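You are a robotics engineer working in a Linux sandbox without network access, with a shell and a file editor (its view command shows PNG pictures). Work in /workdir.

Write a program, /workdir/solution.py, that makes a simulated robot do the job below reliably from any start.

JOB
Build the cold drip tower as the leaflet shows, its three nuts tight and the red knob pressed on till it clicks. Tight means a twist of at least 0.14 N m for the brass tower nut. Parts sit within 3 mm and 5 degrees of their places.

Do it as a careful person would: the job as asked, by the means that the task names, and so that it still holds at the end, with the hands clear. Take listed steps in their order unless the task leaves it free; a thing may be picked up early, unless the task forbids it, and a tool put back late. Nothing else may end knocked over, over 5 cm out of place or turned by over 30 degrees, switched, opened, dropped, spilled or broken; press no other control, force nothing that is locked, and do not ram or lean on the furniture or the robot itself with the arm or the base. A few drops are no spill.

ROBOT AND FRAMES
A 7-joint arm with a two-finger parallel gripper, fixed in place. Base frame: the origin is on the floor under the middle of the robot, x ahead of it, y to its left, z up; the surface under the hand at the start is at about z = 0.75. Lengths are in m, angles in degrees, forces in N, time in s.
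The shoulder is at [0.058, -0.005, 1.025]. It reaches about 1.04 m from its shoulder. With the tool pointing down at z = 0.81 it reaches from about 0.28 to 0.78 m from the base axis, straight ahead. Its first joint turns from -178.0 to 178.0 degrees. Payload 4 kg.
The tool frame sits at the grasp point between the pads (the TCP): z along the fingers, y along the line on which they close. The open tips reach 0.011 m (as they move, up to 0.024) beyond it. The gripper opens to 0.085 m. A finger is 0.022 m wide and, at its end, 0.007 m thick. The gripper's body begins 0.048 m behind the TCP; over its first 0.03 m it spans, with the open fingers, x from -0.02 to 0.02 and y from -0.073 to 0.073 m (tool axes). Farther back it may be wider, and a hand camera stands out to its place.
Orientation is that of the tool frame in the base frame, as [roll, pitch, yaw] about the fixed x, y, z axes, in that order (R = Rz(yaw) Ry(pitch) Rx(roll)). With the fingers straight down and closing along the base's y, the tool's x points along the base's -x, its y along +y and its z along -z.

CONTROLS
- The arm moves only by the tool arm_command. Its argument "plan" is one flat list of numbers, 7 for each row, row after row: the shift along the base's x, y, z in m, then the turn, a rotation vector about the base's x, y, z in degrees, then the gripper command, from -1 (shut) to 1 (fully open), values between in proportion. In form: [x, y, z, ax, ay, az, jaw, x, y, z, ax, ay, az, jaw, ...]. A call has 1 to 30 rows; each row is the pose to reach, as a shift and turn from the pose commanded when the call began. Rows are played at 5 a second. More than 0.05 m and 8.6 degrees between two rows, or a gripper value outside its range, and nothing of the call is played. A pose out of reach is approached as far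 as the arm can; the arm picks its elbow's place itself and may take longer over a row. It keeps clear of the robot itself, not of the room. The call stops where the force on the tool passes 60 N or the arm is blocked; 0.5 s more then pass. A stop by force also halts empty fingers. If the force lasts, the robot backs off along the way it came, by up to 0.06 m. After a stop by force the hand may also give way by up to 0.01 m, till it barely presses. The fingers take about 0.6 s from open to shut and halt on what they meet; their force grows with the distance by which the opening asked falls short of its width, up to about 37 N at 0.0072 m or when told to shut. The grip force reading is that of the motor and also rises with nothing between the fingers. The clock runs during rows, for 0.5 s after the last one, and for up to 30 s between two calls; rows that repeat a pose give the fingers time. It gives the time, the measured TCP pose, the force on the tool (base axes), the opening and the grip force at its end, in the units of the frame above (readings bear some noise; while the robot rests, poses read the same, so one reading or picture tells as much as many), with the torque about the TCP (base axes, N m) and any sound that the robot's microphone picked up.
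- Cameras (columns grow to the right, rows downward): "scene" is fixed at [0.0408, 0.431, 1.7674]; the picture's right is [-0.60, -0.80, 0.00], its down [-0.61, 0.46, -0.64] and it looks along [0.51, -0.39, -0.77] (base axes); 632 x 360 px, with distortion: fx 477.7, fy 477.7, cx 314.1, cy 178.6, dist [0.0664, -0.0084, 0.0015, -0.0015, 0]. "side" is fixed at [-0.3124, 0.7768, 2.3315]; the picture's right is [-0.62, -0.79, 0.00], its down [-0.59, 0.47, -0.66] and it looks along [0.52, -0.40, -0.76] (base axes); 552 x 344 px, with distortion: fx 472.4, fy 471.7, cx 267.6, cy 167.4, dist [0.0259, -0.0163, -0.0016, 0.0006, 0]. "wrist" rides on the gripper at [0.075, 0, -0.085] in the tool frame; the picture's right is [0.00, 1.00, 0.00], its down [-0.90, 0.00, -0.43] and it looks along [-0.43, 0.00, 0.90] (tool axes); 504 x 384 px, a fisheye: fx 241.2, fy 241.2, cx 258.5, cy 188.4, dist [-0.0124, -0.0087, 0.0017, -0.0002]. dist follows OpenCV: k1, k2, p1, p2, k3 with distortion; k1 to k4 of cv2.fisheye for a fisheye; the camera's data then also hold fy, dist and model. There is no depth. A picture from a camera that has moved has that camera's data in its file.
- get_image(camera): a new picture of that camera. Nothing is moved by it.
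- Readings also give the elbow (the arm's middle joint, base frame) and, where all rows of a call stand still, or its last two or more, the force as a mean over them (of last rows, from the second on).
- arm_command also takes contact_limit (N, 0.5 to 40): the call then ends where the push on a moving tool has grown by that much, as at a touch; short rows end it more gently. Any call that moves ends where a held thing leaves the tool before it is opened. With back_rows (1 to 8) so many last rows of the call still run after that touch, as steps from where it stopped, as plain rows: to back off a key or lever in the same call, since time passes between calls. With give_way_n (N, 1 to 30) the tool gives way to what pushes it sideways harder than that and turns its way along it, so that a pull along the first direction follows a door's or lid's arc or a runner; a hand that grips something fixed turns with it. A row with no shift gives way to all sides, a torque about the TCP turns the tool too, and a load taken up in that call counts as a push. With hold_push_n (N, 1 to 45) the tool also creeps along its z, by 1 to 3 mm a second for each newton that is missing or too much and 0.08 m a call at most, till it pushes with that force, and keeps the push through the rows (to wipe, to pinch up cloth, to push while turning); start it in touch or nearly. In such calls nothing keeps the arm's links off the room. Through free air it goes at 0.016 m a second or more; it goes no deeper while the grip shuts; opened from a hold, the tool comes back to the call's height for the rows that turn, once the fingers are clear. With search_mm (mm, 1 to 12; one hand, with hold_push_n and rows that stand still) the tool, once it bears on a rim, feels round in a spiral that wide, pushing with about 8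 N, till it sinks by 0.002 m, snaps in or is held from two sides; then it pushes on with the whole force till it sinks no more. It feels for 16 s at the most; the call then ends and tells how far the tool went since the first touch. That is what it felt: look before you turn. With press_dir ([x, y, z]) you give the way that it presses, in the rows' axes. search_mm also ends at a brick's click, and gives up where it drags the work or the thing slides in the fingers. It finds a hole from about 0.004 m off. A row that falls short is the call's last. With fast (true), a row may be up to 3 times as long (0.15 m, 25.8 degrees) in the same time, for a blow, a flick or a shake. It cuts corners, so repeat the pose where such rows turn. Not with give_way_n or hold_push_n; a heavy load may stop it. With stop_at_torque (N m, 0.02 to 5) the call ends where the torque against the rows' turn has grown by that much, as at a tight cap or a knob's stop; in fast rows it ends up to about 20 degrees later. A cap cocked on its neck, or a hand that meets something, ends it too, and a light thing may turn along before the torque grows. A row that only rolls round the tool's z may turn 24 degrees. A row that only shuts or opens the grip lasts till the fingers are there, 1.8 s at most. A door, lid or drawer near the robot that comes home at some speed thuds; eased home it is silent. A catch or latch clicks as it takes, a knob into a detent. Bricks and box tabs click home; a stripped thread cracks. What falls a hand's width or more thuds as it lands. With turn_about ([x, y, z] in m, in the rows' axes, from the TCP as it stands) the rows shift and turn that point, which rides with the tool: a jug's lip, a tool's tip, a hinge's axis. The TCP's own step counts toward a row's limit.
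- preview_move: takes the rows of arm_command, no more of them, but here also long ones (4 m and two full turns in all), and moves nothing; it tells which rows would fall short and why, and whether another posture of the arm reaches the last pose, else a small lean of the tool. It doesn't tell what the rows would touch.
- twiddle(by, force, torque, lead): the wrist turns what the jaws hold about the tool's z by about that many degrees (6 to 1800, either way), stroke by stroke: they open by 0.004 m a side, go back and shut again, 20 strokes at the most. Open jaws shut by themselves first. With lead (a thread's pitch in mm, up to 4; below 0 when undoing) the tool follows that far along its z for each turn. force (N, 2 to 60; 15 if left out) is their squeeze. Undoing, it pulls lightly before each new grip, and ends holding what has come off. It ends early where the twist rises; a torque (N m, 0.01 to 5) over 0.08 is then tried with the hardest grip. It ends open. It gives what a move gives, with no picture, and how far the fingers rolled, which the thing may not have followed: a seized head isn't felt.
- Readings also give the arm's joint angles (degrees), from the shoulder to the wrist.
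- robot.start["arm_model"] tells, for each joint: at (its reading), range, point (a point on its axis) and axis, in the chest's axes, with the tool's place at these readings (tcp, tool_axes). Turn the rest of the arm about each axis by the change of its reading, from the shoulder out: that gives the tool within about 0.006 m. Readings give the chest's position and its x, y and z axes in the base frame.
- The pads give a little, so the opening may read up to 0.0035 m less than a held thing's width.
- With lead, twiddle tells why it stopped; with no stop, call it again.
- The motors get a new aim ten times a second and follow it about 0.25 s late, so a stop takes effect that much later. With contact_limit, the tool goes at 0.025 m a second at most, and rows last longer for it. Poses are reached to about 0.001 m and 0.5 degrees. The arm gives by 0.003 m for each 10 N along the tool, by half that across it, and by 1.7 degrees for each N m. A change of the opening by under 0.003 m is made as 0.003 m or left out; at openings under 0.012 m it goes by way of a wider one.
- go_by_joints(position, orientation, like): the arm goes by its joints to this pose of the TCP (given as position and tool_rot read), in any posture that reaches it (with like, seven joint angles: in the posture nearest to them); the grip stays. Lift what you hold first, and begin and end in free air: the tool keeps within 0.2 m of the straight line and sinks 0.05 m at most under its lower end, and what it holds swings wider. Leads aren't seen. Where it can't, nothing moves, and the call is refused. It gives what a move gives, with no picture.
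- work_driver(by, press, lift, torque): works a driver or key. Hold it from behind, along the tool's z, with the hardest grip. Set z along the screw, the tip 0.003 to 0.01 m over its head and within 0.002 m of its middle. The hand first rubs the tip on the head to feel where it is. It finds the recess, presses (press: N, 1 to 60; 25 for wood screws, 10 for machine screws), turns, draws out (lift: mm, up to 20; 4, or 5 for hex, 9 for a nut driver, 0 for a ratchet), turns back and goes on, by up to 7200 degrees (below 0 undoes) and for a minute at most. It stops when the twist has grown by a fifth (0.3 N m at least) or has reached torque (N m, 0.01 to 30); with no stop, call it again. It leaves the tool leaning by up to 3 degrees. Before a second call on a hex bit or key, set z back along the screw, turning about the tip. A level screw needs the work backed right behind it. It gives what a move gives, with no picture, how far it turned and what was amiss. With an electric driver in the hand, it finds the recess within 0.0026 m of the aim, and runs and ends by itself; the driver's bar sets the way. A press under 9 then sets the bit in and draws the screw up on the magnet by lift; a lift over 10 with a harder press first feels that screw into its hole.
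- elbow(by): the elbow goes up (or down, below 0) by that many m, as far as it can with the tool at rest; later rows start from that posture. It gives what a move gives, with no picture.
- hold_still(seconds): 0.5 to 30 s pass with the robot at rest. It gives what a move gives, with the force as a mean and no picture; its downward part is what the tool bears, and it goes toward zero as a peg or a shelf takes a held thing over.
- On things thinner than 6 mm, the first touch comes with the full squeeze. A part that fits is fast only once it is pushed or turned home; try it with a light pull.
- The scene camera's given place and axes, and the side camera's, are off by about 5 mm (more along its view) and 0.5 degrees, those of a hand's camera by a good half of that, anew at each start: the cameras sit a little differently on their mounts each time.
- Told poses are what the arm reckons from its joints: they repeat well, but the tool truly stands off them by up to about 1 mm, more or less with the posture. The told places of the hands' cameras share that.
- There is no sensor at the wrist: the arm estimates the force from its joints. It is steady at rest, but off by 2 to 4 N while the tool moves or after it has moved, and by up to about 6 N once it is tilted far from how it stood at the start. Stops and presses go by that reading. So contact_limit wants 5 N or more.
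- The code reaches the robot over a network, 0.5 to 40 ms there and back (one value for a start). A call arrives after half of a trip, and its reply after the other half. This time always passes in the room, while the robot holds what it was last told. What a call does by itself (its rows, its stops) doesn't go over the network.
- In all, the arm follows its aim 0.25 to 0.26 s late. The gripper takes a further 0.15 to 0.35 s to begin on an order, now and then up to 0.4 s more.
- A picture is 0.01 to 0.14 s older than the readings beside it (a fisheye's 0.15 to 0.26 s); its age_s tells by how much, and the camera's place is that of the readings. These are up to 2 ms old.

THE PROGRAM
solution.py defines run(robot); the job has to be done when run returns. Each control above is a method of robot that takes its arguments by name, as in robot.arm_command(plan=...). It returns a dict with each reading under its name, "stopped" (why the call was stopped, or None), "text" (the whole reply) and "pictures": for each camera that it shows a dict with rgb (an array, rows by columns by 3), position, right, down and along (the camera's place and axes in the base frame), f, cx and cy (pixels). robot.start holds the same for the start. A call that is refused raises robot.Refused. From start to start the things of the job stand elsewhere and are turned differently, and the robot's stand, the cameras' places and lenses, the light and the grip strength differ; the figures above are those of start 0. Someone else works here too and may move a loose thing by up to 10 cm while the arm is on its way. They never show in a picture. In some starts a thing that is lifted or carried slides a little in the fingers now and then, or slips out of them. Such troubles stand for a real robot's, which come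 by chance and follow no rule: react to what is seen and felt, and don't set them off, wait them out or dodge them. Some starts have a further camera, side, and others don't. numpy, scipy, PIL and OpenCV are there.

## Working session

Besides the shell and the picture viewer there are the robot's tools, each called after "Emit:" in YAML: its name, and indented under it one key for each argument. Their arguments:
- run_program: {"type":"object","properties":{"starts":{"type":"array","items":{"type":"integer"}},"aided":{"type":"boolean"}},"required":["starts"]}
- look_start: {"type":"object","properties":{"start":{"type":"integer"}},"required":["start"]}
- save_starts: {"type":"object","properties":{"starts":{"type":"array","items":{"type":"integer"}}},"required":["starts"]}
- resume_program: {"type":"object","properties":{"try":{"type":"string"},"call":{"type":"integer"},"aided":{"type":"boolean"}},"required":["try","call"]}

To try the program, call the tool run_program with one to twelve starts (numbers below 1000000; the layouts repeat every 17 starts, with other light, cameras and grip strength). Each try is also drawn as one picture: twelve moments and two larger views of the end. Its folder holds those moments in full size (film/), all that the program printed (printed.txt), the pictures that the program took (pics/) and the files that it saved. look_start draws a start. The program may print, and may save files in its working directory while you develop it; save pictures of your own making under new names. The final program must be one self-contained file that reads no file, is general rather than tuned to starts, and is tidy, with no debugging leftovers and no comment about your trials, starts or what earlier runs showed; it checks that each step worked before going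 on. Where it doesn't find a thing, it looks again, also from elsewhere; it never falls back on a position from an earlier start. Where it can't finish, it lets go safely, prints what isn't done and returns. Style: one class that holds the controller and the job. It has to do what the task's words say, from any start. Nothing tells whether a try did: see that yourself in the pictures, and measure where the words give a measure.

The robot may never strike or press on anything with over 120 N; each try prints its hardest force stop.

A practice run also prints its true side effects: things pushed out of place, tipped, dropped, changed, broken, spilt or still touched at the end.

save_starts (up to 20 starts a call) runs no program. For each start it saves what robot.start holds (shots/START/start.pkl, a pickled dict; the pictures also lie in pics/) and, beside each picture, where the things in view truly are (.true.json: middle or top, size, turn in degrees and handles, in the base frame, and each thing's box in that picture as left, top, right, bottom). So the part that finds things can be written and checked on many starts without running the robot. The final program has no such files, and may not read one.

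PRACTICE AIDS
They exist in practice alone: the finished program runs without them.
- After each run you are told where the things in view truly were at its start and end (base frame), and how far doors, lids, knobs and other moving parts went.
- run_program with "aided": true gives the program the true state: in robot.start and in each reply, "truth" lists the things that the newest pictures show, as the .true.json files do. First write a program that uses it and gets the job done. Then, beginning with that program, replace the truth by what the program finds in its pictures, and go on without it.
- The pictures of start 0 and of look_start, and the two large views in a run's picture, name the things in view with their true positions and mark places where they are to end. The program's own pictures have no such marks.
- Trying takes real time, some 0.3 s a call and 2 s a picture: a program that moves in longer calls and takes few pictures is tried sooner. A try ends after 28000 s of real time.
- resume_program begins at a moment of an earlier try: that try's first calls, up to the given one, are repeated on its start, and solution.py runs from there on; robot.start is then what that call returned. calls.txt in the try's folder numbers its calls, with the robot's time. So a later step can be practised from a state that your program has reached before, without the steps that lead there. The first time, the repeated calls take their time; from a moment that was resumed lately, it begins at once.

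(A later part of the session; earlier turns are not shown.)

```bash
cd /workdir && cat src/30_eye.py src/35_survey.py
```

```text
    # ------------------------------------------------------------------ seeing

    def look(self):
        """A wrist picture with its camera; its mask is 0 on the hand, 1 on its load and 2 elsewhere."""
        self.rest()
        picture = self.robot.get_image(camera="wrist")["pictures"]["wrist"]
        axes = Rotation.from_matrix(np.array([picture[key] for key in ("right", "down", "along")]).T).as_matrix()
        view = remounted(Record(
            image=cv2.GaussianBlur(np.asarray(picture["rgb"], np.float32), (0, 0), 0.6), R=axes,
            eye=np.array(picture["position"]), f=np.array([picture["f"], picture["fy"]]),
            centre=np.array([picture["cx"], picture["cy"]]), dist=list(picture["dist"])), self.mount)
        view.mask = np.zeros(view.image.shape[:2], np.uint8)
        cv2.circle(view.mask, view.centre.astype(int).tolist(), int(1.02 * view.f[0]), 2, -1)
        for value, spheres in ((1, self.load_shape()), (0, hand_shape(self.width))):
            rays = spheres[:, :3] @ self.R.T + self.p - view.eye
            ahead = rays @ view.R[:, 2] > 0.02
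            sizes = spheres[:, 3] / np.linalg.norm(rays, axis=1) * view.f[0] + 3
            for pixel, size in zip(project(view, view.eye + rays)[ahead], sizes[ahead]):
                cv2.circle(view.mask, pixel.round().astype(int).tolist(), int(size), value, -1)
        view.mask[:3] = 0
        view.field = edge_field(view.image, view.mask > 0)
        return view

    def overview(self):
        """The picture of the fixed camera, in logarithms."""
        picture = self.robot.get_image(camera="scene")["pictures"]["scene"]
        return np.log(cv2.GaussianBlur(np.asarray(picture["rgb"], np.float32), (0, 0), 0.8) + 12)

    def in_sight(self, view, points, pixels, group):
        """Which points of a group are hidden neither by the hand nor by anything opaque."""
        if group[0] is self.held:
            return lookup(view.mask, pixels[None], cv2.INTER_NEAREST)[0] > 0
        columns = self.columns([thing for thing in self.things if thing.kind.glass or tilt_of(thing) > 3])
        rays, offsets = (view.eye - points)[:, None], columns[:, :2] - points[:, None, :2]
        below_top = np.minimum((columns[:, 3] - 2.5 * MM - points[:, 2:]) / np.maximum(rays[..., 2], MM), 1)
        nearest = np.minimum(np.maximum((offsets * rays[..., :2]).sum(2) / (span(rays) ** 2 + 1e-9), 0), below_top)
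        hidden = (below_top > 0) & (span(offsets - nearest[..., None] * rays[..., :2]) < columns[:, 2] - 1.5 * MM)
        return (lookup(view.mask, pixels[None], cv2.INTER_NEAREST)[0] == 2) & ~hidden.any(1)

    def outline_of(self, group):
        return turned(self.traced, self.held.R) if group[0] is self.held else joint_outline(group)

    def agreement(self, group, views, motions=np.zeros((1, 6))):
        """How well the group's outline, after each motion, runs along edges in the views: 1 at best."""
        outline, total, count = self.outline_of(group), np.zeros(len(motions)), np.zeros(len(motions))
        for view in views:
            points, pixels, _, facing = trace(view, outline, group[0].p[None], np.eye(3)[None])
            seen = facing[0] & self.in_sight(view, points[0], pixels[0], group) | (np.abs(motions[:, 3:]).max() > 30)
            for batch in np.array_split(np.arange(len(motions)), len(motions) // 100 + 1) if seen.any() else ():
                poses = group[0].p + motions[batch, :3], turn(motions[batch, 3:])
                _, pixels, normals, facing = trace(view, outline[seen], *poses)
                facing &= lookup(view.mask, pixels, cv2.INTER_NEAREST) > (group[0] is not self.held)
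                (cos, sin), (u, v) = np.moveaxis(lookup(view.field, pixels), 2, 0), np.moveaxis(normals, 2, 0)
                total[batch] += (facing * (cos * (u * u - v * v) + sin * 2 * u * v)).sum(1)
                count[batch] += facing.sum(1)
        return total / (count + 6)

    def search(self, group, views, *ranges):
        """Moves the group to the best place on a grid; each range is a largest motion and a number of steps."""
        shares = np.array(list(itertools.product(*[np.arange(-steps, steps + 1) / steps for _, steps in ranges])))
        motions = shares @ np.array([motion for motion, _ in ranges])
        merit = self.agreement(group, views, motions) - 0.02 * np.linalg.norm(shares, axis=1)
        displace(group, motions[merit.argmax()])

    def fit(self, groups, views, freedom, reaches=(2.5, 1.5, 1.25), calibrate=False):
        """Moves each group till its outline lies on the edges in the views; can also move the camera's mount.

        The rows of freedom are the motions that a group may have, each as large as is likely."""
        n, trials = len(freedom), np.vstack([np.zeros(6), freedom / 100])
        moved = np.zeros(n * len(groups) + 6)
        for reach in reaches:
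            slopes, gaps, weights = [np.zeros((0, len(moved)))], [[]], [[]]
            for (i, group), view in itertools.product(enumerate(groups), views):
                poses = group[0].p + trials[:, :3], turn(trials[:, 3:])
                points, pixels, normals, facing = trace(view, self.outline_of(group), *poses)
                seen = facing[0] & self.in_sight(view, points[0], pixels[0], group)
                if not seen.any():
                    continue
                points, pixels, normals = points[0, seen], pixels[:, seen], normals[0, seen]
                slope = np.zeros((len(points), len(moved)))
                slope[:, n * i:n * i + n] = 100 * ((pixels[1:] - pixels[0]) * normals).sum(2).T
                for k, change in enumerate(MOUNT_DOUBT / 100 if calibrate else ()):
                    slope[:, k - 6] = 100 * ((project(remounted(view, change), points) - pixels[0]) * normals).sum(1)
                gap, weight = nearest_edges(view, pixels[0], normals, reach)
                slopes.append(slope), gaps.append(gap), weights.append(weight)
            J, gap, weight, step = np.vstack(slopes), np.hstack(gaps), np.hstack(weights), 0 * moved
            for _ in range(6):
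                trusted = J.T * weight / (1 + ((gap - J @ step) / (0.3 * reach)) ** 2)
                step = np.linalg.solve(trusted @ J + np.eye(len(moved)), trusted @ gap - moved)
            moved += step
            for i, group in enumerate(groups):
                displace(group, step[n * i:n * i + n] @ freedom)
            if calibrate:
                self.mount = self.mount + step[-6:] @ MOUNT_DOUBT
                views[:] = [remounted(view, step[-6:] @ MOUNT_DOUBT) for view in views]

    def from_above(self, views, z):
        """Each view redrawn on the map at this height: the map's window, the picture, and where it is valid."""
        for view in views:
            column, row = ((view.eye - MAP[0, 0])[:2] / CELL).astype(int)
            half = int(1.35 * (view.eye[2] - z) / CELL)
            window = np.s_[max(row - half, 0):row + half, max(column - half, 0):column + half]
            pixels = project(view, MAP[window] + UP * z)
            mask = cv2.erode(lookup(view.mask, pixels, cv2.INTER_NEAREST), np.ones((3, 3)))
            slant = span(MAP[window] - view.eye) / (view.eye[2] - z)
            yield window, lookup(view.image, pixels), np.float32((mask == 2) * np.clip(1.4 - slant, 0, 1))

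    def edges_at(self, views, z):
        """The edges that the views would show on the map if all lay at this height."""
        sums = np.zeros((*MAP.shape[:2], 3), np.float32)
        for window, image, weight in self.from_above(views, z):
            sums[window] += np.dstack([edge_field(image, weight > 0) * weight[..., None], weight])
        return sums[..., :2] / (sums[..., 2:] + 0.3)

    def ring_map(self, kind, views, levels, foot):
        """For each cell of the map, how well the kind's circles would run along edges if it stood there this high."""
        maps = []
        for radius, height in kind.rings:
            step = round((foot + height) / (3 * MM))
            if step not in levels:
                levels[step] = self.edges_at(views, step * 3 * MM)
            maps.append(match_ring(levels[step], radius))
        return np.mean(maps, 0)

    def peaks(self, likely, count, apart):
        """The cells at which a map is highest, each some way off the others."""
        for _ in range(count):
            cell = np.unravel_index(likely.argmax(), likely.shape)
            self.paint(likely, [(*MAP[cell][:2], 0, 0)], apart, -1)
            yield cell

    def tint(self, thing, views):
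        """Brightness, redness and yellowness of a thing's face, as logarithms against the table round it."""
        face = thing.p + thing.kind.face[:, :3] @ thing.R.T
        around = at_height(thing.p, TABLE) + (thing.kind.radius + 0.012) * level(np.arange(0, 360, 10))
        tints = []
        for view in views:
            shades = []
            for points in (face, around):
                pixels = project(view, points)
                seen = self.in_sight(view, points, pixels, [thing])
                if seen.mean() > 0.5:
                    shades.append(np.median(np.log(lookup(view.image, pixels[None])[0, seen] + 12) @ OPPONENTS, 0))
            if len(shades) == 2 and span(thing.p - view.eye) < view.eye[2] - TABLE:
                tints.append(shades[0] - shades[1])
        without_glare = sorted(tints, key=lambda tint: tint[0])[:len(tints) // 2 + 1]
        return np.median(without_glare, 0) if tints else np.zeros(3)

    def map_table(self, views):
        """Finds the bare table by its colour, and from it the top's extent and the room that the arm has."""
        layers = [(window, np.log(cv2.blur(image, (3, 3)) + 12) @ np.float32([[-1, 1], [2, -1], [-1, 0]]), weight)
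                  for window, image, weight in self.from_above(views, TABLE)]
        near_base = span(MAP - self.base.p) < 0.25
        usual = np.median(np.vstack([hues[near_base[window] & (weight > 0.3)] for window, hues, weight in layers]), 0)
        votes = np.zeros(MAP.shape[:2])
        for window, hues, weight in layers:
            green, red = np.moveaxis(hues - usual, 2, 0)
            votes[window] += weight * np.where((green > -0.1) & (red < 0.22), 1, -0.6)
        self.bare = cv2.medianBlur(np.uint8(votes > 0), 5)
        self.paint(self.bare, self.columns(), 0.012)
        outlines, _ = cv2.findContours(cv2.morphologyEx(self.bare, cv2.MORPH_OPEN, np.ones((7, 7))), cv2.RETR_EXTERNAL,
                                       cv2.CHAIN_APPROX_SIMPLE)
        top = cv2.drawContours(0 * self.bare, [max(outlines, key=cv2.contourArea)], 0, 1, -1)
        self.top = cv2.morphologyEx(top, cv2.MORPH_CLOSE, cv2.getStructuringElement(cv2.MORPH_ELLIPSE, (61, 61)))
        ways, distances = level(np.arange(0, 360, 0.25)), np.arange(0.2, 1.3, CELL)
        on_top = lookup(self.top, cell_of(self.shoulder + ways[:, None] * distances[:, None]), cv2.INTER_NEAREST) > 0
        beyond = np.maximum.accumulate(on_top, 1) & ~on_top & (distances > ARM_ROOM)
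        ends = np.where(beyond.any(1), distances[beyond.argmax(1)], ARM_ROOM)
        room = cv2.fillPoly(0 * top, [cell_of(self.shoulder + ways * ends[:, None]).round().astype(np.int32)], 1)
        self.room = cv2.distanceTransform(room, cv2.DIST_L2, 5) * CELL

    @staticmethod
    def paint(cells, columns, margin, value=1):
        for x, y, radius, _ in columns:
            cv2.circle(cells, cell_of(np.array([x, y])).round().astype(int).tolist(), int((radius + margin) / CELL), value, -1)

    def merit(self, thing, views):
        """How much a thing looks like its kind, by its edges and its tint; a stray need only show enough of its hue."""
        kind, merit = thing.kind, self.agreement([thing], views)[0] - self.distrust(thing)
        if kind.tint is None:
            return merit
        tint, hue = self.tint(thing, views), np.array(kind.tint[1:])
        if thing.stray:
            return merit - 0.4 * np.clip((0.6 * hue - tint[1:]) @ hue / max(hue @ hue, 0.09), 0, 1)
        return merit - 1.5 * np.maximum(np.abs(tint - kind.tint) - kind.tint_spread, 0).sum()

    @staticmethod
    def nearest(views, spot, count=8):
        return sorted(views, key=lambda view: span(view.eye - spot))[:count]

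    def fitted(self, part, spot, views):
        """A part of this kind, fitted to the nearest views of a spot on the table."""
        thing = thing_at(part, at_height(spot, part.stands_at))
        near = self.nearest(views, spot)
        if part.three_armed:
            self.search([thing], near, ([0, 0, 0, 0, 0, 60], 60))
        self.fit([[thing]], near, ON_TABLE)
        thing.merit = self.merit(thing, near)
        return thing

    def distrust(self, thing):
        """What counts against a find at a place where the hand has come for such a part in vain."""
        return 0.15 * sum(decoy.kind is thing.kind and span(decoy.p - thing.p) < 0.015 for decoy in self.decoys)

    def find(self, parts, views, levels, where):
        """Adds as many parts of these kinds as are missing and show, from the places where their rings stand out."""
        found = []
        for part in filter(self.missing, parts):
            likely = self.ring_map(part, views, levels, part.stands_at) * where
            self.paint(likely, self.columns(), 0.7 * part.solids[0, 2], -1)
            cells = self.peaks(likely, part.count + 3 + len(parts), max(part.radius, 0.02))
            found += [self.fitted(part, MAP[cell], views) for cell in cells]
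        for thing in sorted(found, key=lambda thing: -thing.merit):
            columns = self.columns()
            apart = np.all(span(columns[:, :2] - thing.p[:2]) > columns[:, 2] + 0.5 * thing.kind.solids[0, 2])
            if apart and thing.merit > thing.kind.least_merit and self.missing(thing.kind):
                self.things.append(thing)

    def align(self, group, views, reach=5 * MM):
        """Fits a group that stands within this reach of where it was; tells how well it fits."""
        steps = 5 if reach <= 5 * MM else int(reach / 1.5 / MM)
        ranges = [([reach, 0, 0, 0, 0, 0], steps), ([0, reach, 0, 0, 0, 0], steps)]
        self.search(group, views, *ranges, *[([0, 0, 0, 0, 0, 0.6 * reach / MM], steps // 2)] * group[0].kind.three_armed)
        self.fit([group], views, ON_TABLE)
        return self.agreement(group, views)[0]

    def note_grip(self):
        self.grip = Record(p=(self.p - self.held.p) @ self.held.R, R=self.held.R.T @ self.R, cost=0)

    def trace_load(self, view):
        """Notes the edges of the part that has just been gripped, exactly where they show."""
        part = self.held
        outline = joint_outline([part])
        points, pixels, normals, facing = (v[0] for v in trace(view, outline, part.p[None], np.eye(3)[None]))
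        gap, weight = nearest_edges(view, pixels, normals, 1.5)
        side = 0.1 * MM * unit(np.cross(outline[:, 3:6], points - view.eye))
        points = points + side * (gap / ((project(view, points + side) - pixels) * normals).sum(1))[:, None]
        clear = facing & (weight > 0.3) & self.in_sight(view, points, pixels, [part])
        self.traced = np.hstack([(points - part.p) @ part.R, outline[:, 3:6] @ part.R, 0 * outline[:, 6:]])[clear]

    def find_in_hand(self, view):
        """Measures how the held part sits in the fingers, where it may have slid or turned."""
        part, (x, y, z) = self.held, self.R.T
        pads = self.p + z * (tip_reach(self.width) - part.kind.grip_depth / 2)

        def swing(axis, degrees):
            return np.r_[np.cross(axis * np.radians(degrees), part.p - pads), axis * degrees]

        across, down = np.r_[np.cross(y, part.R[:, 2]) * MM, 0, 0, 0], np.r_[-part.R[:, 2] * MM, 0, 0, 0]
        slips = np.array(list(itertools.product(np.arange(-1, 13, 0.5), range(-8, 9) if part.kind.three_armed else [0])))
        motions = np.vstack([slips @ [down, swing(UP, 1)], np.outer(np.arange(-2.5, 2.6, 0.25), across)])
        merit = self.agreement([part], [view], motions)
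        if merit.max() > merit[:len(slips)][np.abs(slips).max(1) <= 1].max() + 0.065:
            displace([part], motions[merit.argmax()])
        freedom = [0.3 * across, 0.5 * down, np.r_[0.2 * MM * y, 0, 0, 0], swing(y, 0.5)]
        freedom += [swing(UP, 1), swing(x, 0.3)] * part.kind.three_armed
        self.fit([[part]], [view], np.array(freedom))
        self.note_grip()

    # ------------------------------------------------------------------ finding the parts

    def loose(self, part):
        return [thing for thing in self.things if thing.kind is part and not thing.placed]

    def tower(self):
        return [thing for thing in self.things if thing.placed]

    def forget(self, lost):
        self.things = [thing for thing in self.things if thing is not lost]

    def tour(self, poses):
        """Views from those of these poses (place, heading, lean) that the arm can take, higher up if need be."""
        views = []
        for p, heading, lean in poses:
            q, usable = self.inverse(p + np.outer([0, 0.05, 0.1, 0.15], UP), aim(np.full(4, heading), lean))
            usable &= self.clearance(q, self.load_shape(), self.columns()) > 0.03
            if usable.any():
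                self.travel(q[usable.argmax()])
                views.append(self.look())
                self.overviews.append(self.overview())
        return views

    def arc(self, distance, headings, lean):
        return self.tour([(at_height(self.shoulder + distance * level(heading), 1.08), heading, lean) for heading in headings])

    def missing(self, part):
        return part.count - sum(thing.kind is part for thing in self.things)

    def find_tower(self, views):
        """Finds the base, near its last place or anywhere else; whatever has been built on it goes with it."""
        others, tower, self.things = self.things, self.tower(), []
        self.find([BASE], views, {}, 1)
        found, self.things = self.things, others
        if not tower:
            if not found:
                raise RuntimeError("the base is not to be seen")
            self.things = tower = found
            self.base, self.base.placed = found[0], True
        best = -1, None, None
        for guess in [Record(**vars(self.base)), *found]:
            self.put_tower(guess.p, guess.R)
            near = self.nearest(views, guess.p, 3)
            best = max(best, (self.align(tower, near, 10 * MM), self.base.p, self.base.R), key=lambda entry: entry[0])
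        self.put_tower(*best[1:])
        if best[0] < LEAST_MERIT / 2:
            raise RuntimeError("the tower is not to be seen")

    def put_tower(self, p, R):
        displace(self.tower(), np.r_[p - self.base.p, 0, 0, wrap(bearing(R[:, 0]) - bearing(self.base.R[:, 0]), 120)])

    def views_of_tower(self):
        heading = bearing(self.base.p - self.shoulder)
        over = at_height(self.base.p - 0.12 * level(heading), self.tower_top() + 0.07)
        return self.tour([(over + side * level(heading + 90), heading, 10) for side in (-0.1, 0, 0.1)])

    def views_round(self, spot, height):
        """Close, slanting views of a spot from three sides; one that is far off is seen from the near side only."""
        ahead, over = bearing(spot - self.shoulder), at_height(spot, TABLE + height + 0.07)
        views = self.tour([(over + 0.03 * level(ahead + side), ahead + side, 0) for side in (-110, 0, 110)])
        aslant = [(over - 0.15 * level(ahead + side), ahead + side, 35) for side in (-45, 45, 0)]
        return views + self.tour(aslant[:(0, 2, 2, 3)[3 - len(views)]])

    def find_rack(self, views):
        """Finds the rack by its six pillars, and by the needle at one of its ends."""
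        spots = np.array([thing.p for thing in self.loose(PILLAR)])
        if len(spots) < PILLAR.count or span(spots - spots.mean(0)).max() > 0.065:
            raise RuntimeError("the rack is not to be seen")
        middle = spots.mean(0)
        ends = middle + np.outer([NEEDLE_SPOT, -NEEDLE_SPOT], np.linalg.svd(spots - middle)[2][0])
        needle = max((self.fitted(NEEDLE, end, views) for end in ends), key=lambda thing: thing.merit)
        self.rack = thing_at(RACK, at_height(middle, TABLE), turn(UP * bearing(needle.p - middle)))

    def holder(self):
        return self.rack.p + NEEDLE_SPOT * self.rack.R[:, 0]

    def survey(self):
        """Looks over the whole table, from other places each time, and finds all that is not in the tower yet."""
        offset, lean = (0, 12, -10, 6, -14)[self.surveys % 5], (25, 15, 30)[self.surveys % 3]
        self.surveys, self.overviews = self.surveys + 1, []
        self.set_jaws(FULL_WIDTH)
        views, levels, fresh = self.arc(0.37, np.arange(-105, 76, 30) + offset, lean), {}, not self.first
        self.find_tower(views)
        self.fit([self.tower()], views, ON_TABLE, (6, 4, 3, 2, 1.5), calibrate=fresh)
        self.map_table(views)
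        views += self.arc(0.51, bearing(self.base.p - self.shoulder) + np.arange(60, -61, -20) + offset, lean)
        self.things = [thing for thing in self.things if thing.placed or thing.stray]
        self.fit([self.tower()], views, ON_TABLE, (6, 4, 3, 2, 1.5), calibrate=fresh)
        self.map_table(views)
        self.find([PILLAR], views, levels, span(MAP - self.rack.p) < 0.08 if self.rack else self.top)
        if not self.rack:
            self.find_rack(views)
            views += self.views_round(self.rack.p, 0.09)
        if self.missing(NEEDLE):
            needle = self.fitted(NEEDLE, self.holder(), views)
            if needle.merit > NEEDLE.least_merit:
                self.things.append(needle)
        self.things.append(self.rack)
        for parts in LOOKALIKES:
            self.find(parts, views, levels, self.top)
        apart = [[thing] for thing in self.things if not thing.placed and thing is not self.rack]
        self.fit([self.tower(), *apart], views, ON_TABLE, (3, 2, 1.5, 1.25), calibrate=fresh)
        self.map_table(views)
        if fresh:
            self.first = Record(views=views, overview=np.median(self.overviews, 0), bare=self.bare & self.top, things=[])
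        else:
            self.find_fallen(np.median(self.overviews, 0))
        self.first.things += [Record(**vars(thing)) for thing in self.things if not thing.stray]
        self.paint(self.first.bare, self.columns(), 0.012)
```

```bash
cd /workdir && cat src/36_fallen.py src/40_plan.py
```

```text
    # ------------------------------------------------------------------ finding what has fallen

    def changed_places(self, overview):
        """Where the fixed camera's picture differs most from all that it showed before the mishap."""
        change = np.min([np.linalg.norm(overview - other, axis=2) for other in (self.first.overview, *self.before)], 0)
        camera = self.robot.start["pictures"]["scene"]
        rays = (MAP + UP * (TABLE + 0.01) - camera["position"]) @ np.array([camera[k] for k in ("right", "down", "along")]).T
        flat = rays[..., :2] / rays[..., 2:]
        pixels = flat * (1 + camera["dist"][0] * span(flat)[..., None] ** 2) * camera["f"] + (camera["cx"], camera["cy"])
        likely = cv2.GaussianBlur(lookup(np.float32(np.minimum(change, 0.4)), pixels), (0, 0), 4) * self.top
        likely *= (likely > LEAST_CHANGE) & (self.first.bare > 0)
        if self.upset:
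            likely *= np.clip(1.2 - span(MAP - self.upset.p) / FALL_RANGE, 0.3, 1)
        self.paint(likely, self.columns([self.base, self.rack]), 0, 0)
        self.paint(likely, [(*self.base.p[:2], 0, 0)], 0.04, 0)
        return [MAP[cell] for cell in self.peaks(likely.copy(), 5, 0.05) if likely[cell] > 0]

    def sweep(self, part, spot, views, floor, tilt):
        """A part that rests at this tilt on this floor, in the place near a spot and with the heading that fit best."""
        size = int((np.hypot(part.radius, part.height / 2) + 0.012) / MM)
        headings = np.arange(0, 360 if 0 < tilt < 180 else 120 if part.three_armed else 1, 250 // size)
        things = [resting(part, spot, floor, tilt, heading) for heading in headings]
        middle, outline = middle_of(things[0]), own_outline(things[0])
        p, R = np.array([thing.p for thing in things]), np.array([thing.R for thing in things])
        steps = np.arange(-size - SWEEP_REACH, size + SWEEP_REACH + 1) * MM
        plane = middle + np.stack(np.meshgrid(steps, steps, [0.0]), -1)[:, :, 0]
        total, count = np.zeros((len(things), 2 * SWEEP_REACH + 1, 2 * SWEEP_REACH + 1)), np.full(len(things), 6)
        for view in views:
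            pixels = project(view, plane)
            field = edge_field(lookup(view.image, pixels), lookup(view.mask, pixels, cv2.INTER_NEAREST) == 2)
            points, _, _, facing = trace(view, outline, p, R)
            rays = np.array([points, points + 0.1 * MM * outline[:, 3:6] @ np.swapaxes(R, 1, 2)]) - view.eye
            here, ahead = view.eye - middle + rays * (middle - view.eye)[2] / rays[..., 2:]
            cells = np.clip(np.round(here / MM).astype(int) + size, 0, 2 * size)
            waves = level(2 * bearing(ahead - here) + 180)[..., :2] * facing[..., None]
            for i in range(len(things)):
                figure = np.zeros((2 * size + 1, 2 * size + 1, 2), np.float32)
                np.add.at(figure, (cells[i, :, 1], cells[i, :, 0]), waves[i])
                total[i] += cv2.matchTemplate(field, cv2.GaussianBlur(figure, (0, 0), 0.7), cv2.TM_CCORR)
            count += facing.sum(1)
        best, row, column = np.unravel_index((total / count[:, None, None]).argmax(), total.shape)
        things[best].p += np.array([column - SWEEP_REACH, row - SWEEP_REACH, 0]) * MM
        self.fit([[things[best]]], views, ON_TABLE)
        return things[best]

    def leaning(self, thing, views):
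        """The same thing fitted at any height and slant, by ever finer trials of chance about its middle."""
        thing, chance = Record(**vars(thing)), np.random.default_rng(0)
        for scale in np.geomspace(3, 0.3, 6):
            motions = np.vstack([np.zeros(6), chance.normal(0, scale, (200, 6)) @ ANY_WAY])
            motions[:, :3] -= np.cross(np.radians(motions[:, 3:]), middle_of(thing) - thing.p)
            displace([thing], motions[self.agreement([thing], views, motions).argmax()])
        self.fit([[thing]], views, ANY_WAY)
        thing.p = thing.p + UP * max(TABLE - floor_of(thing), 0)
        return thing

    def has_strayed(self, thing):
        """Whether no part of this kind stood at its place at first."""
        return not any(first.kind is thing.kind and span(first.p - middle_of(thing)) < 8 * MM for first in self.first.things)

    def is_foreign(self, thing):
        """Whether it is at a place that something other than a part of the tower has taken up from the first."""
        return not lookup(self.first.bare, cell_of(middle_of(thing))[None, None], cv2.INTER_NEAREST).item()

    def readings(self, part, spot, views):
        """Each way in which a part may rest near a spot, on the table, the rack or the base, with its merit.

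        It counts against a reading if it runs along edges that were there from the first and are not the part's own."""
        floors = [TABLE] + [TABLE + thing.kind.solids[0, 3] for thing in (self.rack, self.base)
                            if span(thing.p - spot) < thing.kind.radius + SWEEP_REACH * MM]
        columns, found = self.columns(), []
        for floor, tilt in itertools.product(floors, (0, *part.tilts)):
            flat = self.sweep(part, spot, views, floor, tilt)
            touches = any(np.any(span(columns - own) < columns[:, 2] + own[2]) for own in columns_of(flat))
            if touches or floor == TABLE:
                found.append((flat, 0))
            if touches:
                found.append((self.leaning(flat, views), LEANING_DOUBT))
        for thing, doubt in found:
            x, y, z = middle_of(thing)
            if self.has_strayed(thing):
                doubt += 1.5 * max(self.agreement([thing], self.nearest(self.first.views, spot))[0] - 0.2, 0)
            thing.merit = self.merit(thing, views) - doubt
            inside = (span(columns[:, :2] - (x, y)) < columns[:, 2]) & (z < columns[:, 3] + 2 * MM)
            if not inside.any() and not self.is_foreign(thing):
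                yield thing

    def look_for(self, parts, spot):
        """Looks closely at a spot for any of these parts, and takes note of the likeliest if it is likely enough."""
        views = self.views_round(spot, max(part.height for part in parts))
        found = [thing for part in parts for thing in self.readings(part, spot, views)] if len(views) > 1 else []
        found = [thing for thing in found if thing.merit > max(thing.kind.least_merit, FALLEN_MERIT - 0.1 * (thing.R[2, 2] > 0.999))]
        self.things += sorted(found, key=lambda thing: -thing.merit)[:1]

    def find_fallen(self, overview):
        """Looks again at the stray parts, then for those that are missing wherever the table has changed.

        A part that was dropped and seems to stand again may yet turn out to lie."""
        doubtful = [thing for thing in self.things if thing.stray and not thing.placed]
        if self.upset and self.upset.kind in ON_THE_TABLE and self.upset.kind.tilts:
            doubtful += [thing for thing in self.loose(self.upset.kind) if not thing.stray and self.has_strayed(thing)]
        for thing in doubtful:
            self.forget(thing)
            if not self.is_foreign(thing):
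                self.look_for([thing.kind], middle_of(thing))
        spots = self.changed_places(overview)
        if self.upset:
            spots.insert(2, middle_of(self.upset))
        for spot in spots:
            wanted = list(filter(self.missing, [PILLAR, NEEDLE, *ON_THE_TABLE]))
            if wanted:
                self.look_for(wanted, spot)
        if self.upset and self.missing(self.upset.kind):
            raise RuntimeError("the %s that fell is not to be seen" % self.upset.kind.name)
        self.upset = None

    # ------------------------------------------------------------------ choosing grips and places

    def tower_top(self):
        return max(columns_of(thing)[:, 3].max() for thing in self.tower())

    def seat_of(self, task):
        """Where the task's part is to end as the tower stands now, and how high over that it clears the tower."""
        support = max((thing for thing in self.tower() if thing.kind is task.on), key=lambda thing: thing.p[2])
        p = support.p if task.rod is None else self.base.p + self.base.R @ self.rods[task.rod]
        return place(at_height(p, task.seat), self.base.R, self.tower_top() + 0.012 - task.seat, task.entry, support,
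                     [support] * (task.kind is FILTER))

    @staticmethod
    def spot_for(part, p, R, slack=0.0):
        """A place for a part on the table or in the rack."""
        if part.stands_at > TABLE and p[2] > TABLE + 5 * MM and R[2, 2] > 0.99:
            return place(p, R, 0.055, p[2] + 0.028)
        return place(p, R, part.height - part.grip_height + 0.04, slack=slack)

    def stations(self, part, spot, grips, spare, columns, watched=False):
        """For each grip, the best turn of the hand about a part at this spot, for a way straight down to it.

        For a part that is watched, nothing should stand between it and the camera."""
        turns = spot.R @ turn(np.outer(part.turns, UP))
        p = np.vstack([spot.p + UP * spot.slack + turns @ grip.p for grip in grips])
        R = np.vstack([turns @ grip.R for grip in grips])
        low, usable = self.inverse(p, R)
        high, agility = low, self.agility(low)
        for height in np.linspace(0, spot.rise, int(spot.rise / 0.06) + 2)[1:]:
            high, good = self.inverse(p + UP * height, R, high)
            usable, agility = usable & good, np.minimum(agility, self.agility(high))
        gap = np.where(usable & (agility > 0.7 * LEAST_AGILITY), 0.012, -1.0)
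        for width in (min(part.width + spare, FULL_WIDTH), part.width):
            free = gap > -0.005
            if free.any():
                gap[free] = np.minimum(gap[free], self.clearance(low[free], hand_shape(width), columns, True))
        merit, free, liked = gap.copy(), gap > LEAST_GAP, 0
        if watched and free.any():
            blind = self.clearance(low[free], SIGHT_LINE, columns) < 0
            merit[free] -= 0.8 * blind * (gap[free] - LEAST_GAP)
            liked = (0, 0, 45, -45)[self.surveys % 4]
        sideways = np.abs(wrap(bearing(R[:, :, 1]) + 90 - bearing(p - self.shoulder) - liked))
        merit -= 0.02 * MM * sideways + 0.2 * np.maximum(1.6 * LEAST_AGILITY - agility, 0)
        best = merit.reshape(len(grips), -1).argmax(1) + len(turns) * np.arange(len(grips))
        return [Record(p=p[i], R=R[i], q=high[i], rise=spot.rise, gap=gap[i], merit=merit[i], grip=grip)
                for i, grip in zip(best, grips)]

    def choose(self, things, grips, goal):
        """The thing and the hand's station over it that leave most room both there and at the goal, or None."""
        part, choices, columns = things[0].kind, [], self.columns(goal.around + things * (len(things) == 1))
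        ends = [end for end in self.stations(part, goal, grips, PLACE_SPARE, columns) if end.gap > LEAST_GAP] if grips else []
        for thing in things if ends else ():
            starts = self.stations(part, self.spot_for(part, thing.p, thing.R), [end.grip for end in ends], PICK_SPARE,
                                   self.columns([thing]), watched=True)
            choices += [(min(start.merit, end.merit) + 0.2 * (start.merit + end.merit) - end.grip.cost, thing, start)
                        for start, end in zip(starts, ends) if start.gap > LEAST_GAP]
        return max(choices, key=lambda choice: choice[0])[1:] if choices else None

    def choose_move(self, thing, spot):
        """As choose, for a move to a spot on the table; a part that lies is taken from the side, a pillar by either end."""
        if not lies(thing):
            return self.choose([thing], grips_for(thing.kind, (0, 15, 30, 45, 60)), spot)
        choice = self.choose([thing], grips_from_side(thing, spot), spot)
        if choice or thing.kind is not PILLAR:
            return choice
        thing.p, thing.R = thing.p + thing.R[:, 2] * PILLAR.height, thing.R * [1, -1, -1]
        return self.choose([thing], grips_from_side(thing, spot), spot)

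    def space(self, columns):
        """For each cell of the map, how far the table is bare around it."""
        bare = self.bare & self.top
        self.paint(bare, columns, 0, 0)
        return cv2.distanceTransform(bare, cv2.DIST_L2, 5) * CELL

    def spots_for(self, thing, keep_clear):
        """Places for a part where the table is bare and the hand has room all round, the best first.

        The needle stands only in its holder. A part that lies may have to be laid down handier before it is stood up."""
        part, columns = thing.kind, self.columns([thing])
        columns[:, 2] += 0.25 * (columns[:, 3] - TABLE)
        merit = np.minimum(self.space([*columns, *keep_clear]) - part.radius, 0.06 + 0.04 * lies(thing))
        merit -= 0.4 * np.maximum(np.abs(span(MAP - self.shoulder) - 0.5) - 0.08, 0) + 0.01 * span(MAP - thing.p)
        spot = at_height(MAP[np.unravel_index(merit.argmax(), merit.shape)], TABLE)
        ahead = bearing(spot - self.shoulder)
        R = turn(UP * (bearing(thing.R[:, 0]) + ahead - bearing(thing.p - self.shoulder)))
        poses = [thing_at(part, at_height(self.holder(), part.stands_at) if part is NEEDLE else spot, R)]
        for side in (180, 130, -130, 90, -90) * lies(thing):
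            poses.append(resting(part, spot, TABLE, min(part.tilts, key=lambda tilt: abs(tilt - 90)), ahead + side))
        return [self.spot_for(part, pose.p, pose.R, 4 * MM * lies(thing)) for pose in poses]

    def way_left(self, space):
        """For each cell of the map, how far the base would have to go from there to stand near enough."""
        free = np.uint8(space > BASE.radius + 0.02)
        reached, left = free * (span(MAP - self.shoulder) < BASE_DISTANCE), np.zeros(free.shape, np.float32)
        for _ in range(40):
            left += 5 * CELL * (1 - reached)
            reached = cv2.dilate(reached, cv2.getStructuringElement(cv2.MORPH_ELLIPSE, (11, 11))) & free
        return left

    def hauls(self):
        """Straight drags by one of its rods that bring the base nearer, the best first."""
        space, found = self.space(columns_of(self.rack)), []
        left, lengths = self.way_left(space), np.arange(0.02, 0.25, 0.005)
        for rod, veer in itertools.product(bearing(self.base.R[:, 0]) + THIRDS, range(-60, 61, 10)):
            path = self.base.p + np.outer(lengths, level(rod + veer))
            width = BASE.radius + 0.008 + 0.3 * lengths * abs(np.sin(np.radians(veer)))
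            blocked = np.maximum.accumulate(lookup(space, cell_of(path)[None])[0] < width)
            cost = lengths + 5 * lookup(left, cell_of(path)[None])[0] + 2 * blocked
            lane = np.c_[path[:, :2], width, 0 * width][:cost.argmin() + 1]
            in_way = [thing for thing in self.things if thing.kind in ON_THE_TABLE and any(
                np.any(span(lane - column) < lane[:, 2] + column[2]) for column in columns_of(thing))]
            if cost.min() < 2:
                found.append(Record(rod=self.base.p + ROD_CIRCLE * level(rod), shift=path[cost.argmin()] - self.base.p,
                                    in_way=in_way, lane=lane + [0, 0, 0.04, 0],
                                    cost=cost.min() + 0.05 * len(in_way) + 0.5 * MM * abs(veer)))
        return sorted(found, key=lambda haul: haul.cost)

    def station_for_haul(self, haul):
        """Where to grip the rod so that the hand is free all the way, while the base swings in behind it."""
        others, own = self.columns([self.base, *haul.in_way]), columns_of(self.base)
        own = own[span(own - [*haul.rod[:2], 0, 0]) > MM]
        columns = [others - [*haul.shift[:2] * share, 0, 0] for share in np.linspace(0, 1, 6)]
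        for angle in np.linspace(0, wrap(bearing(haul.shift) - bearing(haul.rod - self.base.p)), 4):
            columns.append(np.c_[(own[:, :2] - haul.rod[:2]) @ turn(UP * angle)[:2, :2].T + haul.rod[:2], own[:, 2:]])
        grips, R = grips_for(ROD, (60, 68, 55)), turn(UP * bearing(haul.shift))
        starts = self.stations(ROD, place(haul.rod, R, 0.23), grips, ROD_SPARE, np.vstack(columns))
        ends = self.stations(ROD, place(haul.rod + haul.shift, R, 0.23), grips, ROD_SPARE, [])
        for start, end in zip(starts, ends):
            start.gap, start.merit = min(start.gap, end.gap), min(start.merit, end.merit)
        return max(starts, key=lambda station: station.merit - station.grip.cost)
```

```bash
cd /workdir && cat src/50_job.py
```

```text
    # ------------------------------------------------------------------ handling parts

    def pick(self, thing, station):
        """Takes a part, after looking from close by that it is still there."""
        part, grip = thing.kind, station.grip
        thing.home = self.spot_for(part, thing.p, thing.R)
        thing.R = station.R @ grip.R.T
        self.set_jaws(part.width + PICK_SPARE)
        self.travel(station.q)
        self.move(station.p + UP * station.rise, station.R)
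        before = [self.overviews[-1], self.overview()]
        if self.align([thing], [self.look()]) < (LEAST_MERIT if lies(thing) else CLOSE_MERIT):
            self.decoys.append(thing)
            raise RuntimeError("the %s is not where it was seen" % part.name)
        p, R = thing.p + thing.R @ grip.p, thing.R @ grip.R
        self.move(p + UP * (station.rise - 0.01), R)
        self.upset = thing
        self.ease_to(p + UP * 4 * MM)
        if self.align([thing], [self.look()]) < LEAST_MERIT:
            raise RuntimeError("the %s is not between the fingers" % part.name)
        self.move(thing.p + thing.R @ grip.p, thing.R @ grip.R)
        if lies(thing):
            self.shift(-UP * 3 * MM, step=0.5 * MM, contact_limit=5)
        self.set_jaws(0)
        if abs(self.width - part.width) > 4.5 * MM:
            raise RuntimeError("the fingers did not close on the %s" % part.name)
        view = self.look()
        if part.three_armed:
            self.search([thing], [view], *SHELF_PLAY)
        self.fit([[thing]], [view], ON_TABLE / [2, 2, 1, 1, 1, 1])
        thing.home.p, self.held, self.upset, self.before = thing.p, thing, None, before
        self.note_grip()
        self.trace_load(view)
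        if not self.shift(UP * station.rise):
            raise RuntimeError("the %s could not be lifted" % part.name)

    def ease_to(self, p):
        """Goes to a place that should be free, slowly enough to stop at a touch."""
        if not any(self.move(p, step=5 * MM, contact_limit=10) for _ in range(2)):
            raise RuntimeError("the hand met something on its way")

    def line_up(self, goal, height, aside=np.zeros(3), yaw=0.0):
        """Brings the held part into the attitude of the goal and over it, with its foot at this height."""
        part = self.held
        R = squared(part.R, goal.R)
        if part.kind.three_armed:
            R = turn(UP * (wrap(bearing(goal.R[:, 0]) - bearing(R[:, 0]), 120) + yaw)) @ R
        self.line = goal.p + aside
        if not self.move(at_height(self.line, height) + R @ self.grip.p, R @ self.grip.R):
            raise RuntimeError("the %s could not be lined up" % part.kind.name)

    def carry(self, goal):
        """Takes the held part to where it hangs over the goal."""
        part = self.held.kind
        station = self.stations(part, goal, [self.grip], PLACE_SPARE, self.columns(goal.around))[0]
        if station.gap < -MM:
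            raise RuntimeError("the %s sits badly in the fingers" % part.name)
        self.travel(station.q)
        self.line_up(goal, goal.p[2] + goal.rise)

    def descend(self, goal, lowest):
        """Lowers the held part, edging towards its line, till it touches or is this low; slowly where it may touch."""
        part, rows = self.held, []
        z, off = part.p[2], (self.line - part.p)[:2]
        while z > lowest and len(rows) < 30:
            likely = z < goal.p[2] + 0.012 or -0.018 < z - goal.entry < 0.008 or goal.rise < 0.05
            z = max(z - (2 * MM if likely else 5 * MM), lowest)
            rows.append([*off * min(0.5, MM / (span(off) + 1e-9)), z - part.p[2], 0, 0, 0])
        if rows:
            self.play(rows, contact_limit=7)
            self.check_hold()

    def bear_down(self, **options):
        self.play([np.zeros(6)] * 4, hold_push_n=8, press_dir=[0, 0, -1], **options)
        self.check_hold()

    def coax(self, goal, seated):
        """Pushes on a part that bears short of its place, then feels for the hole; tells whether it sank."""
        part, sunk = self.held, self.held.p[2] - 1.2 * MM
        self.bear_down()
        for _ in range(2):
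            if part.p[2] > max(sunk, seated):
                self.bear_down(search_mm=4)
                self.line_up(goal, part.p[2] + MM, (part.p - goal.p) / 2)
        return part.p[2] < sunk

    def hop(self, goal):
        """Lifts a part that has caught on a rod and tries it at places round about; tells whether it sank."""
        stuck = self.held.p[2]
        on_tip = stuck > goal.entry - 4 * MM
        middle = (self.line if on_tip else self.held.p) - goal.p
        for count, offset in enumerate(HOPS if on_tip else 0.7 * HOPS[:12]):
            self.line_up(goal, stuck + 3 * MM, middle + offset, (0, 0.8, -0.8)[count % 3])
            self.descend(goal, stuck - 5 * MM)
            if stuck - 3 * MM < self.held.p[2] and abs(self.held.p[2] - stuck) > 0.7 * MM:
                self.descend(goal, stuck - 5 * MM)
            if self.held.p[2] < stuck - 3 * MM:
                return True
        self.line_up(goal, stuck + MM, middle)
        return False

    def sink(self, goal):
        """Lowers the held part to its place by touch; tells whether it got there."""
        part, seat, depth = self.held, goal.p[2], goal.entry - goal.p[2]
        seated = seat + np.clip(depth / 4, MM, 3 * MM) if depth else np.inf
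        self.descend(goal, goal.entry + 5 * MM)
        while part.p[2] > seat + MM:
            before = part.p[2]
            self.descend(goal, seat - 4 * MM)
            if part.p[2] > max(before - 1.5 * MM, seat + MM):
                on_rod = part.kind in (PILLAR, SHELF) and part.p[2] > seated
                if not (on_rod and self.hop(goal) or self.coax(goal, np.inf if on_rod else seated)):
                    break
        near_enough = seat + np.clip(depth / 3, 2 * MM, 5 * MM)
        if part.p[2] > near_enough:
            self.find_in_hand(self.look())
        return not depth or part.p[2] < near_enough and span(part.p - goal.p) < 7 * MM

    def check_hold(self):
        if self.width < self.held.kind.width - 5 * MM:
            raise RuntimeError("the %s has left the fingers" % self.held.kind.name)

    def let_go(self, goal):
        """Opens the fingers a little and draws them up and clear."""
        part, self.held = self.held, None
        part.p, part.R = goal.p, squared(part.R, goal.R)
        self.set_jaws(part.kind.width + PLACE_SPARE + MM)
        clear = max(goal.p[2] + goal.rise, part.p[2] + part.kind.height + 0.02)
        if not self.shift(UP * (clear + tip_reach(self.width) + 0.005 - self.p[2]), step=0.015):
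            raise RuntimeError("the hand could not leave the %s" % part.kind.name)
        return part

    def put_down(self, spot):
        self.carry(spot)
        self.find_in_hand(self.look())
        self.line_up(spot, spot.p[2] + spot.rise - 4 * MM)
        if not self.sink(spot):
            raise RuntimeError("the %s could not be put down" % self.held.kind.name)
        thing = self.let_go(spot)
        if self.align([thing], [self.look()]) < LEAST_MERIT:
            self.upset = thing
            raise RuntimeError("the %s does not stand where it was put" % thing.kind.name)

    def restage(self, thing, keep_clear=()):
        """Moves a part to a free spot within easy reach; tells whether the hand could get at it."""
        for spot in self.spots_for(thing, keep_clear):
            choice = self.choose_move(thing, spot)
            if choice:
                self.pick(*choice)
                self.put_down(spot)
                return True
        return False

    # ------------------------------------------------------------------ the job

    def rod_distances(self):
        return span(self.base.p + ROD_CIRCLE * level(THIRDS) @ self.base.R.T - self.shoulder)

    def draw_base_in(self):
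        """Drags the base a stretch nearer, unless the hand can already stand upright over each of its rods."""
        if self.rod_distances().max() < FARTHEST_ROD:
            self.rods = ROD_CIRCLE * level(THIRDS[np.argsort(-self.rod_distances())])
            return
        haul = next((haul for haul in self.hauls() if self.station_for_haul(haul).gap > 4 * MM), None)
        if not haul or self.drags >= 8:
            raise RuntimeError("the base stands too far off")
        if not all(self.restage(thing, haul.lane) for thing in haul.in_way):
            raise RuntimeError("the way for the base cannot be cleared")
        self.drags += 1
        self.drag(haul, self.station_for_haul(haul))

    def drag(self, haul, station):
        """Drags the base by a rod, and looks where it ended."""
        self.set_jaws(ROD.width + ROD_SPARE)
        self.travel(station.q)
        self.move(station.p + UP * station.rise, station.R)
        if self.agreement([self.base], [self.look()])[0] < LEAST_MERIT / 2:
            raise RuntimeError("the base is no longer where it was seen")
        self.ease_to(station.p)
        self.set_jaws(0)
        if self.width < ROD.width / 3:
            raise RuntimeError("the fingers did not close on the rod")
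        try:
            self.shift(haul.shift, step=5 * MM, contact_limit=40)
        finally:
            way = at_height(self.p - station.p, 0)
            veer = wrap(bearing(haul.shift) - bearing(haul.rod - self.base.p))
            swing = turn(UP * veer * (1 - np.exp(-span(way) / 0.12)))
            self.put_tower(haul.rod + way + swing @ (self.base.p - haul.rod), swing @ self.base.R)
        self.set_jaws(ROD.width + ROD_SPARE)
        self.shift(UP * station.rise, step=0.015)
        self.find_tower(self.views_of_tower())

    def fetch(self, task):
        """Takes a part for this step in a grip that suits its place in the tower; one that lies is first stood up."""
        grips = grips_for(task.kind, task.leans, task.offsets)
        for thing in filter(lies, self.loose(task.kind) * 3):
            if not self.restage(thing):
                self.decoys.append(thing)
                break
        for _ in range(3):
            things = [thing for thing in self.loose(task.kind) if not lies(thing)]
            things = [thing for thing in things if thing.stray] or things
            if not things:
                raise RuntimeError("no %s is to be had" % task.kind.name)
            choice = self.choose(things, grips, self.seat_of(task))
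            if choice:
                return self.pick(*choice)
            nearest = min(things, key=lambda thing: span(thing.p - self.shoulder))
            if not (task.kind in ON_THE_TABLE or nearest.stray) or not self.restage(nearest):
                break
        raise RuntimeError("there is no grip that gets the %s to its place" % task.kind.name)

    def look_down_on(self, spot):
        """A view of the tower from above, with nothing of the hand before it."""
        heading = bearing(spot - self.shoulder)
        views = self.tour([(at_height(spot - 0.06 * level(heading), self.tower_top() + 0.06), heading, 0)])
        return views[0] if views else self.look()

    def sight_tower(self, view, support):
        """Follows the tower, and the part in it that matters now, as far as they show past the hand's load."""
        if self.agreement(self.tower(), [view])[0] < LEAST_MERIT / 2:
            raise RuntimeError("the tower is no longer where it was seen")
        self.fit([self.tower()], [view], ON_TABLE / 6, (1.5, 1.25))
        self.fit([[support]], [view], ON_TABLE / 12, (1.25,))

    def install(self, task):
        """Sets the held part into the tower; one that the tower holds fast is taken to be on."""
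        self.carry(self.seat_of(task))
        for _ in range(3):
            view = self.look()
            self.sight_tower(view, self.seat_of(task).support)
            self.find_in_hand(view)
            goal = self.seat_of(task)
            self.line_up(goal, goal.p[2] + goal.rise - 3 * MM)
            self.sounds = ""
            if self.sink(goal) or not self.draw_out(goal):
                break
        else:
            raise RuntimeError("the %s does not go into its place" % task.kind.name)
        if task.kind is NUT:
            self.tighten()
            goal.p[2] = NUT_HOME
        if task.kind is KNOB:
            self.press_on()
            goal.p[2] = KNOB_HOME
        self.held.placed = True
        self.inspect(self.let_go(goal))

    def draw_out(self, goal):
        """Lifts the held part off the tower again; where it is held fast it is set back, and that is told."""
        start = self.p
        if self.shift(UP * (goal.p[2] + goal.rise - self.held.p[2]), step=5 * MM, contact_limit=14):
            return True
        self.move(start, step=3 * MM, contact_limit=25)
        return False

    def inspect(self, part):
        """Looks that a part sits in its place, and notes how the tower stands now."""
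        views = [self.look_down_on(self.base.p)]
        if self.align(self.tower(), views, 10 * MM) < 1.6 * LEAST_MERIT or self.align([part], views, 2 * MM) < CLOSE_MERIT:
            views = self.views_of_tower()
            self.find_tower(views)
            if self.align([part], views, 2 * MM) < LEAST_MERIT:
                self.forget(part)
                self.upset = part
                raise RuntimeError("the %s is not in its place" % part.kind.name)

    def tighten(self):
        """Runs the nut down its thread and pulls it tight; notes it if that fails."""
        rolled = 0
        for _ in range(6):
            self.take(self.robot.twiddle(by=1800, force=20, torque=NUT_TORQUE, lead=NUT_PITCH))
            rolled += self.now["fingers rolled"]
            if self.now["stopped"]:
                break
        self.jaw = 2 * self.width / FULL_WIDTH - 1
        if "torque asked for" not in (self.now["stopped"] or ""):
            self.faults.append("a nut did not get tight")
        elif rolled < NUT_LEAST_TURN:
            self.faults.append("a nut got tight before it was down")

    def press_on(self):
        """Presses the knob harder and harder till it clicks."""
        for force in (15, 25, 35, 45):
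            if "snap" not in self.sounds:
                self.play([np.zeros(6)] * 10, hold_push_n=force, press_dir=[0, 0, -1])
        if "snap" not in self.sounds:
            self.faults.append("the knob did not click")

    def rise_clear(self):
        """Lifts the hand and its load straight up over what stands right by it."""
        spheres, columns = self.load_shape(), self.columns()
        lowest = self.p[2] + (spheres[:, :3] @ self.R[2] - spheres[:, 3]).min()
        beside = span(columns[:, :2] - self.p[:2]) < columns[:, 2] + 0.05
        self.shift(UP * max(columns[beside, 3].max(initial=TABLE) + 0.015 - lowest, 0), step=0.012)

    def free_hand(self):
        """Gets the hand clear after a mishap, and puts back what it holds."""
        self.rest()
        if self.held and self.width < self.held.kind.width - 5 * MM:
            self.forget(self.held)
            self.upset, self.held = self.held, None
        if not self.held and self.jaw < -0.99:
            self.set_jaws(self.width + PLACE_SPARE)
        self.rise_clear()
        if self.held:
            self.put_down(self.held.home)

    def give_up(self):
        """Leaves the hand empty and clear; what cannot be put back is lowered onto whatever is under it."""
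        with contextlib.suppress(*self.mishaps):
            self.free_hand()
        if self.held:
            with contextlib.suppress(*self.mishaps):
                self.shift(UP * (TABLE - self.held.p[2]), step=5 * MM, contact_limit=8)
            with contextlib.suppress(*self.mishaps):
                self.let_go(self.spot_for(self.held.kind, self.held.p, self.held.R))

    def next_job(self):
        """Does the next thing that is to be done."""
        if not self.first:
            self.survey()
        elif self.rods is None:
            self.draw_base_in()
        else:
            task = STEPS[len(self.tower()) - 1]
            self.fetch(task)
            self.install(task)

    def work(self):
        """Goes through the leaflet; after a mishap it looks again and tries anew."""
        failures = 0
        while len(self.tower()) <= len(STEPS) and failures < 9:
            try:
                if failures:
                    self.free_hand()
                    self.survey()
                self.next_job()
                failures = 0
            except self.mishaps as mishap:
                print("Mishap:", mishap)
                failures += 1
        if failures:
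            self.give_up()
        self.faults += ["the %s is not in" % task.kind.name for task in STEPS[max(len(self.tower()) - 1, 0):]]
        print("Not done: " + "; ".join(self.faults) if self.faults else "The tower is built.")


def run(robot):
    TowerBuilder(robot).work()
```

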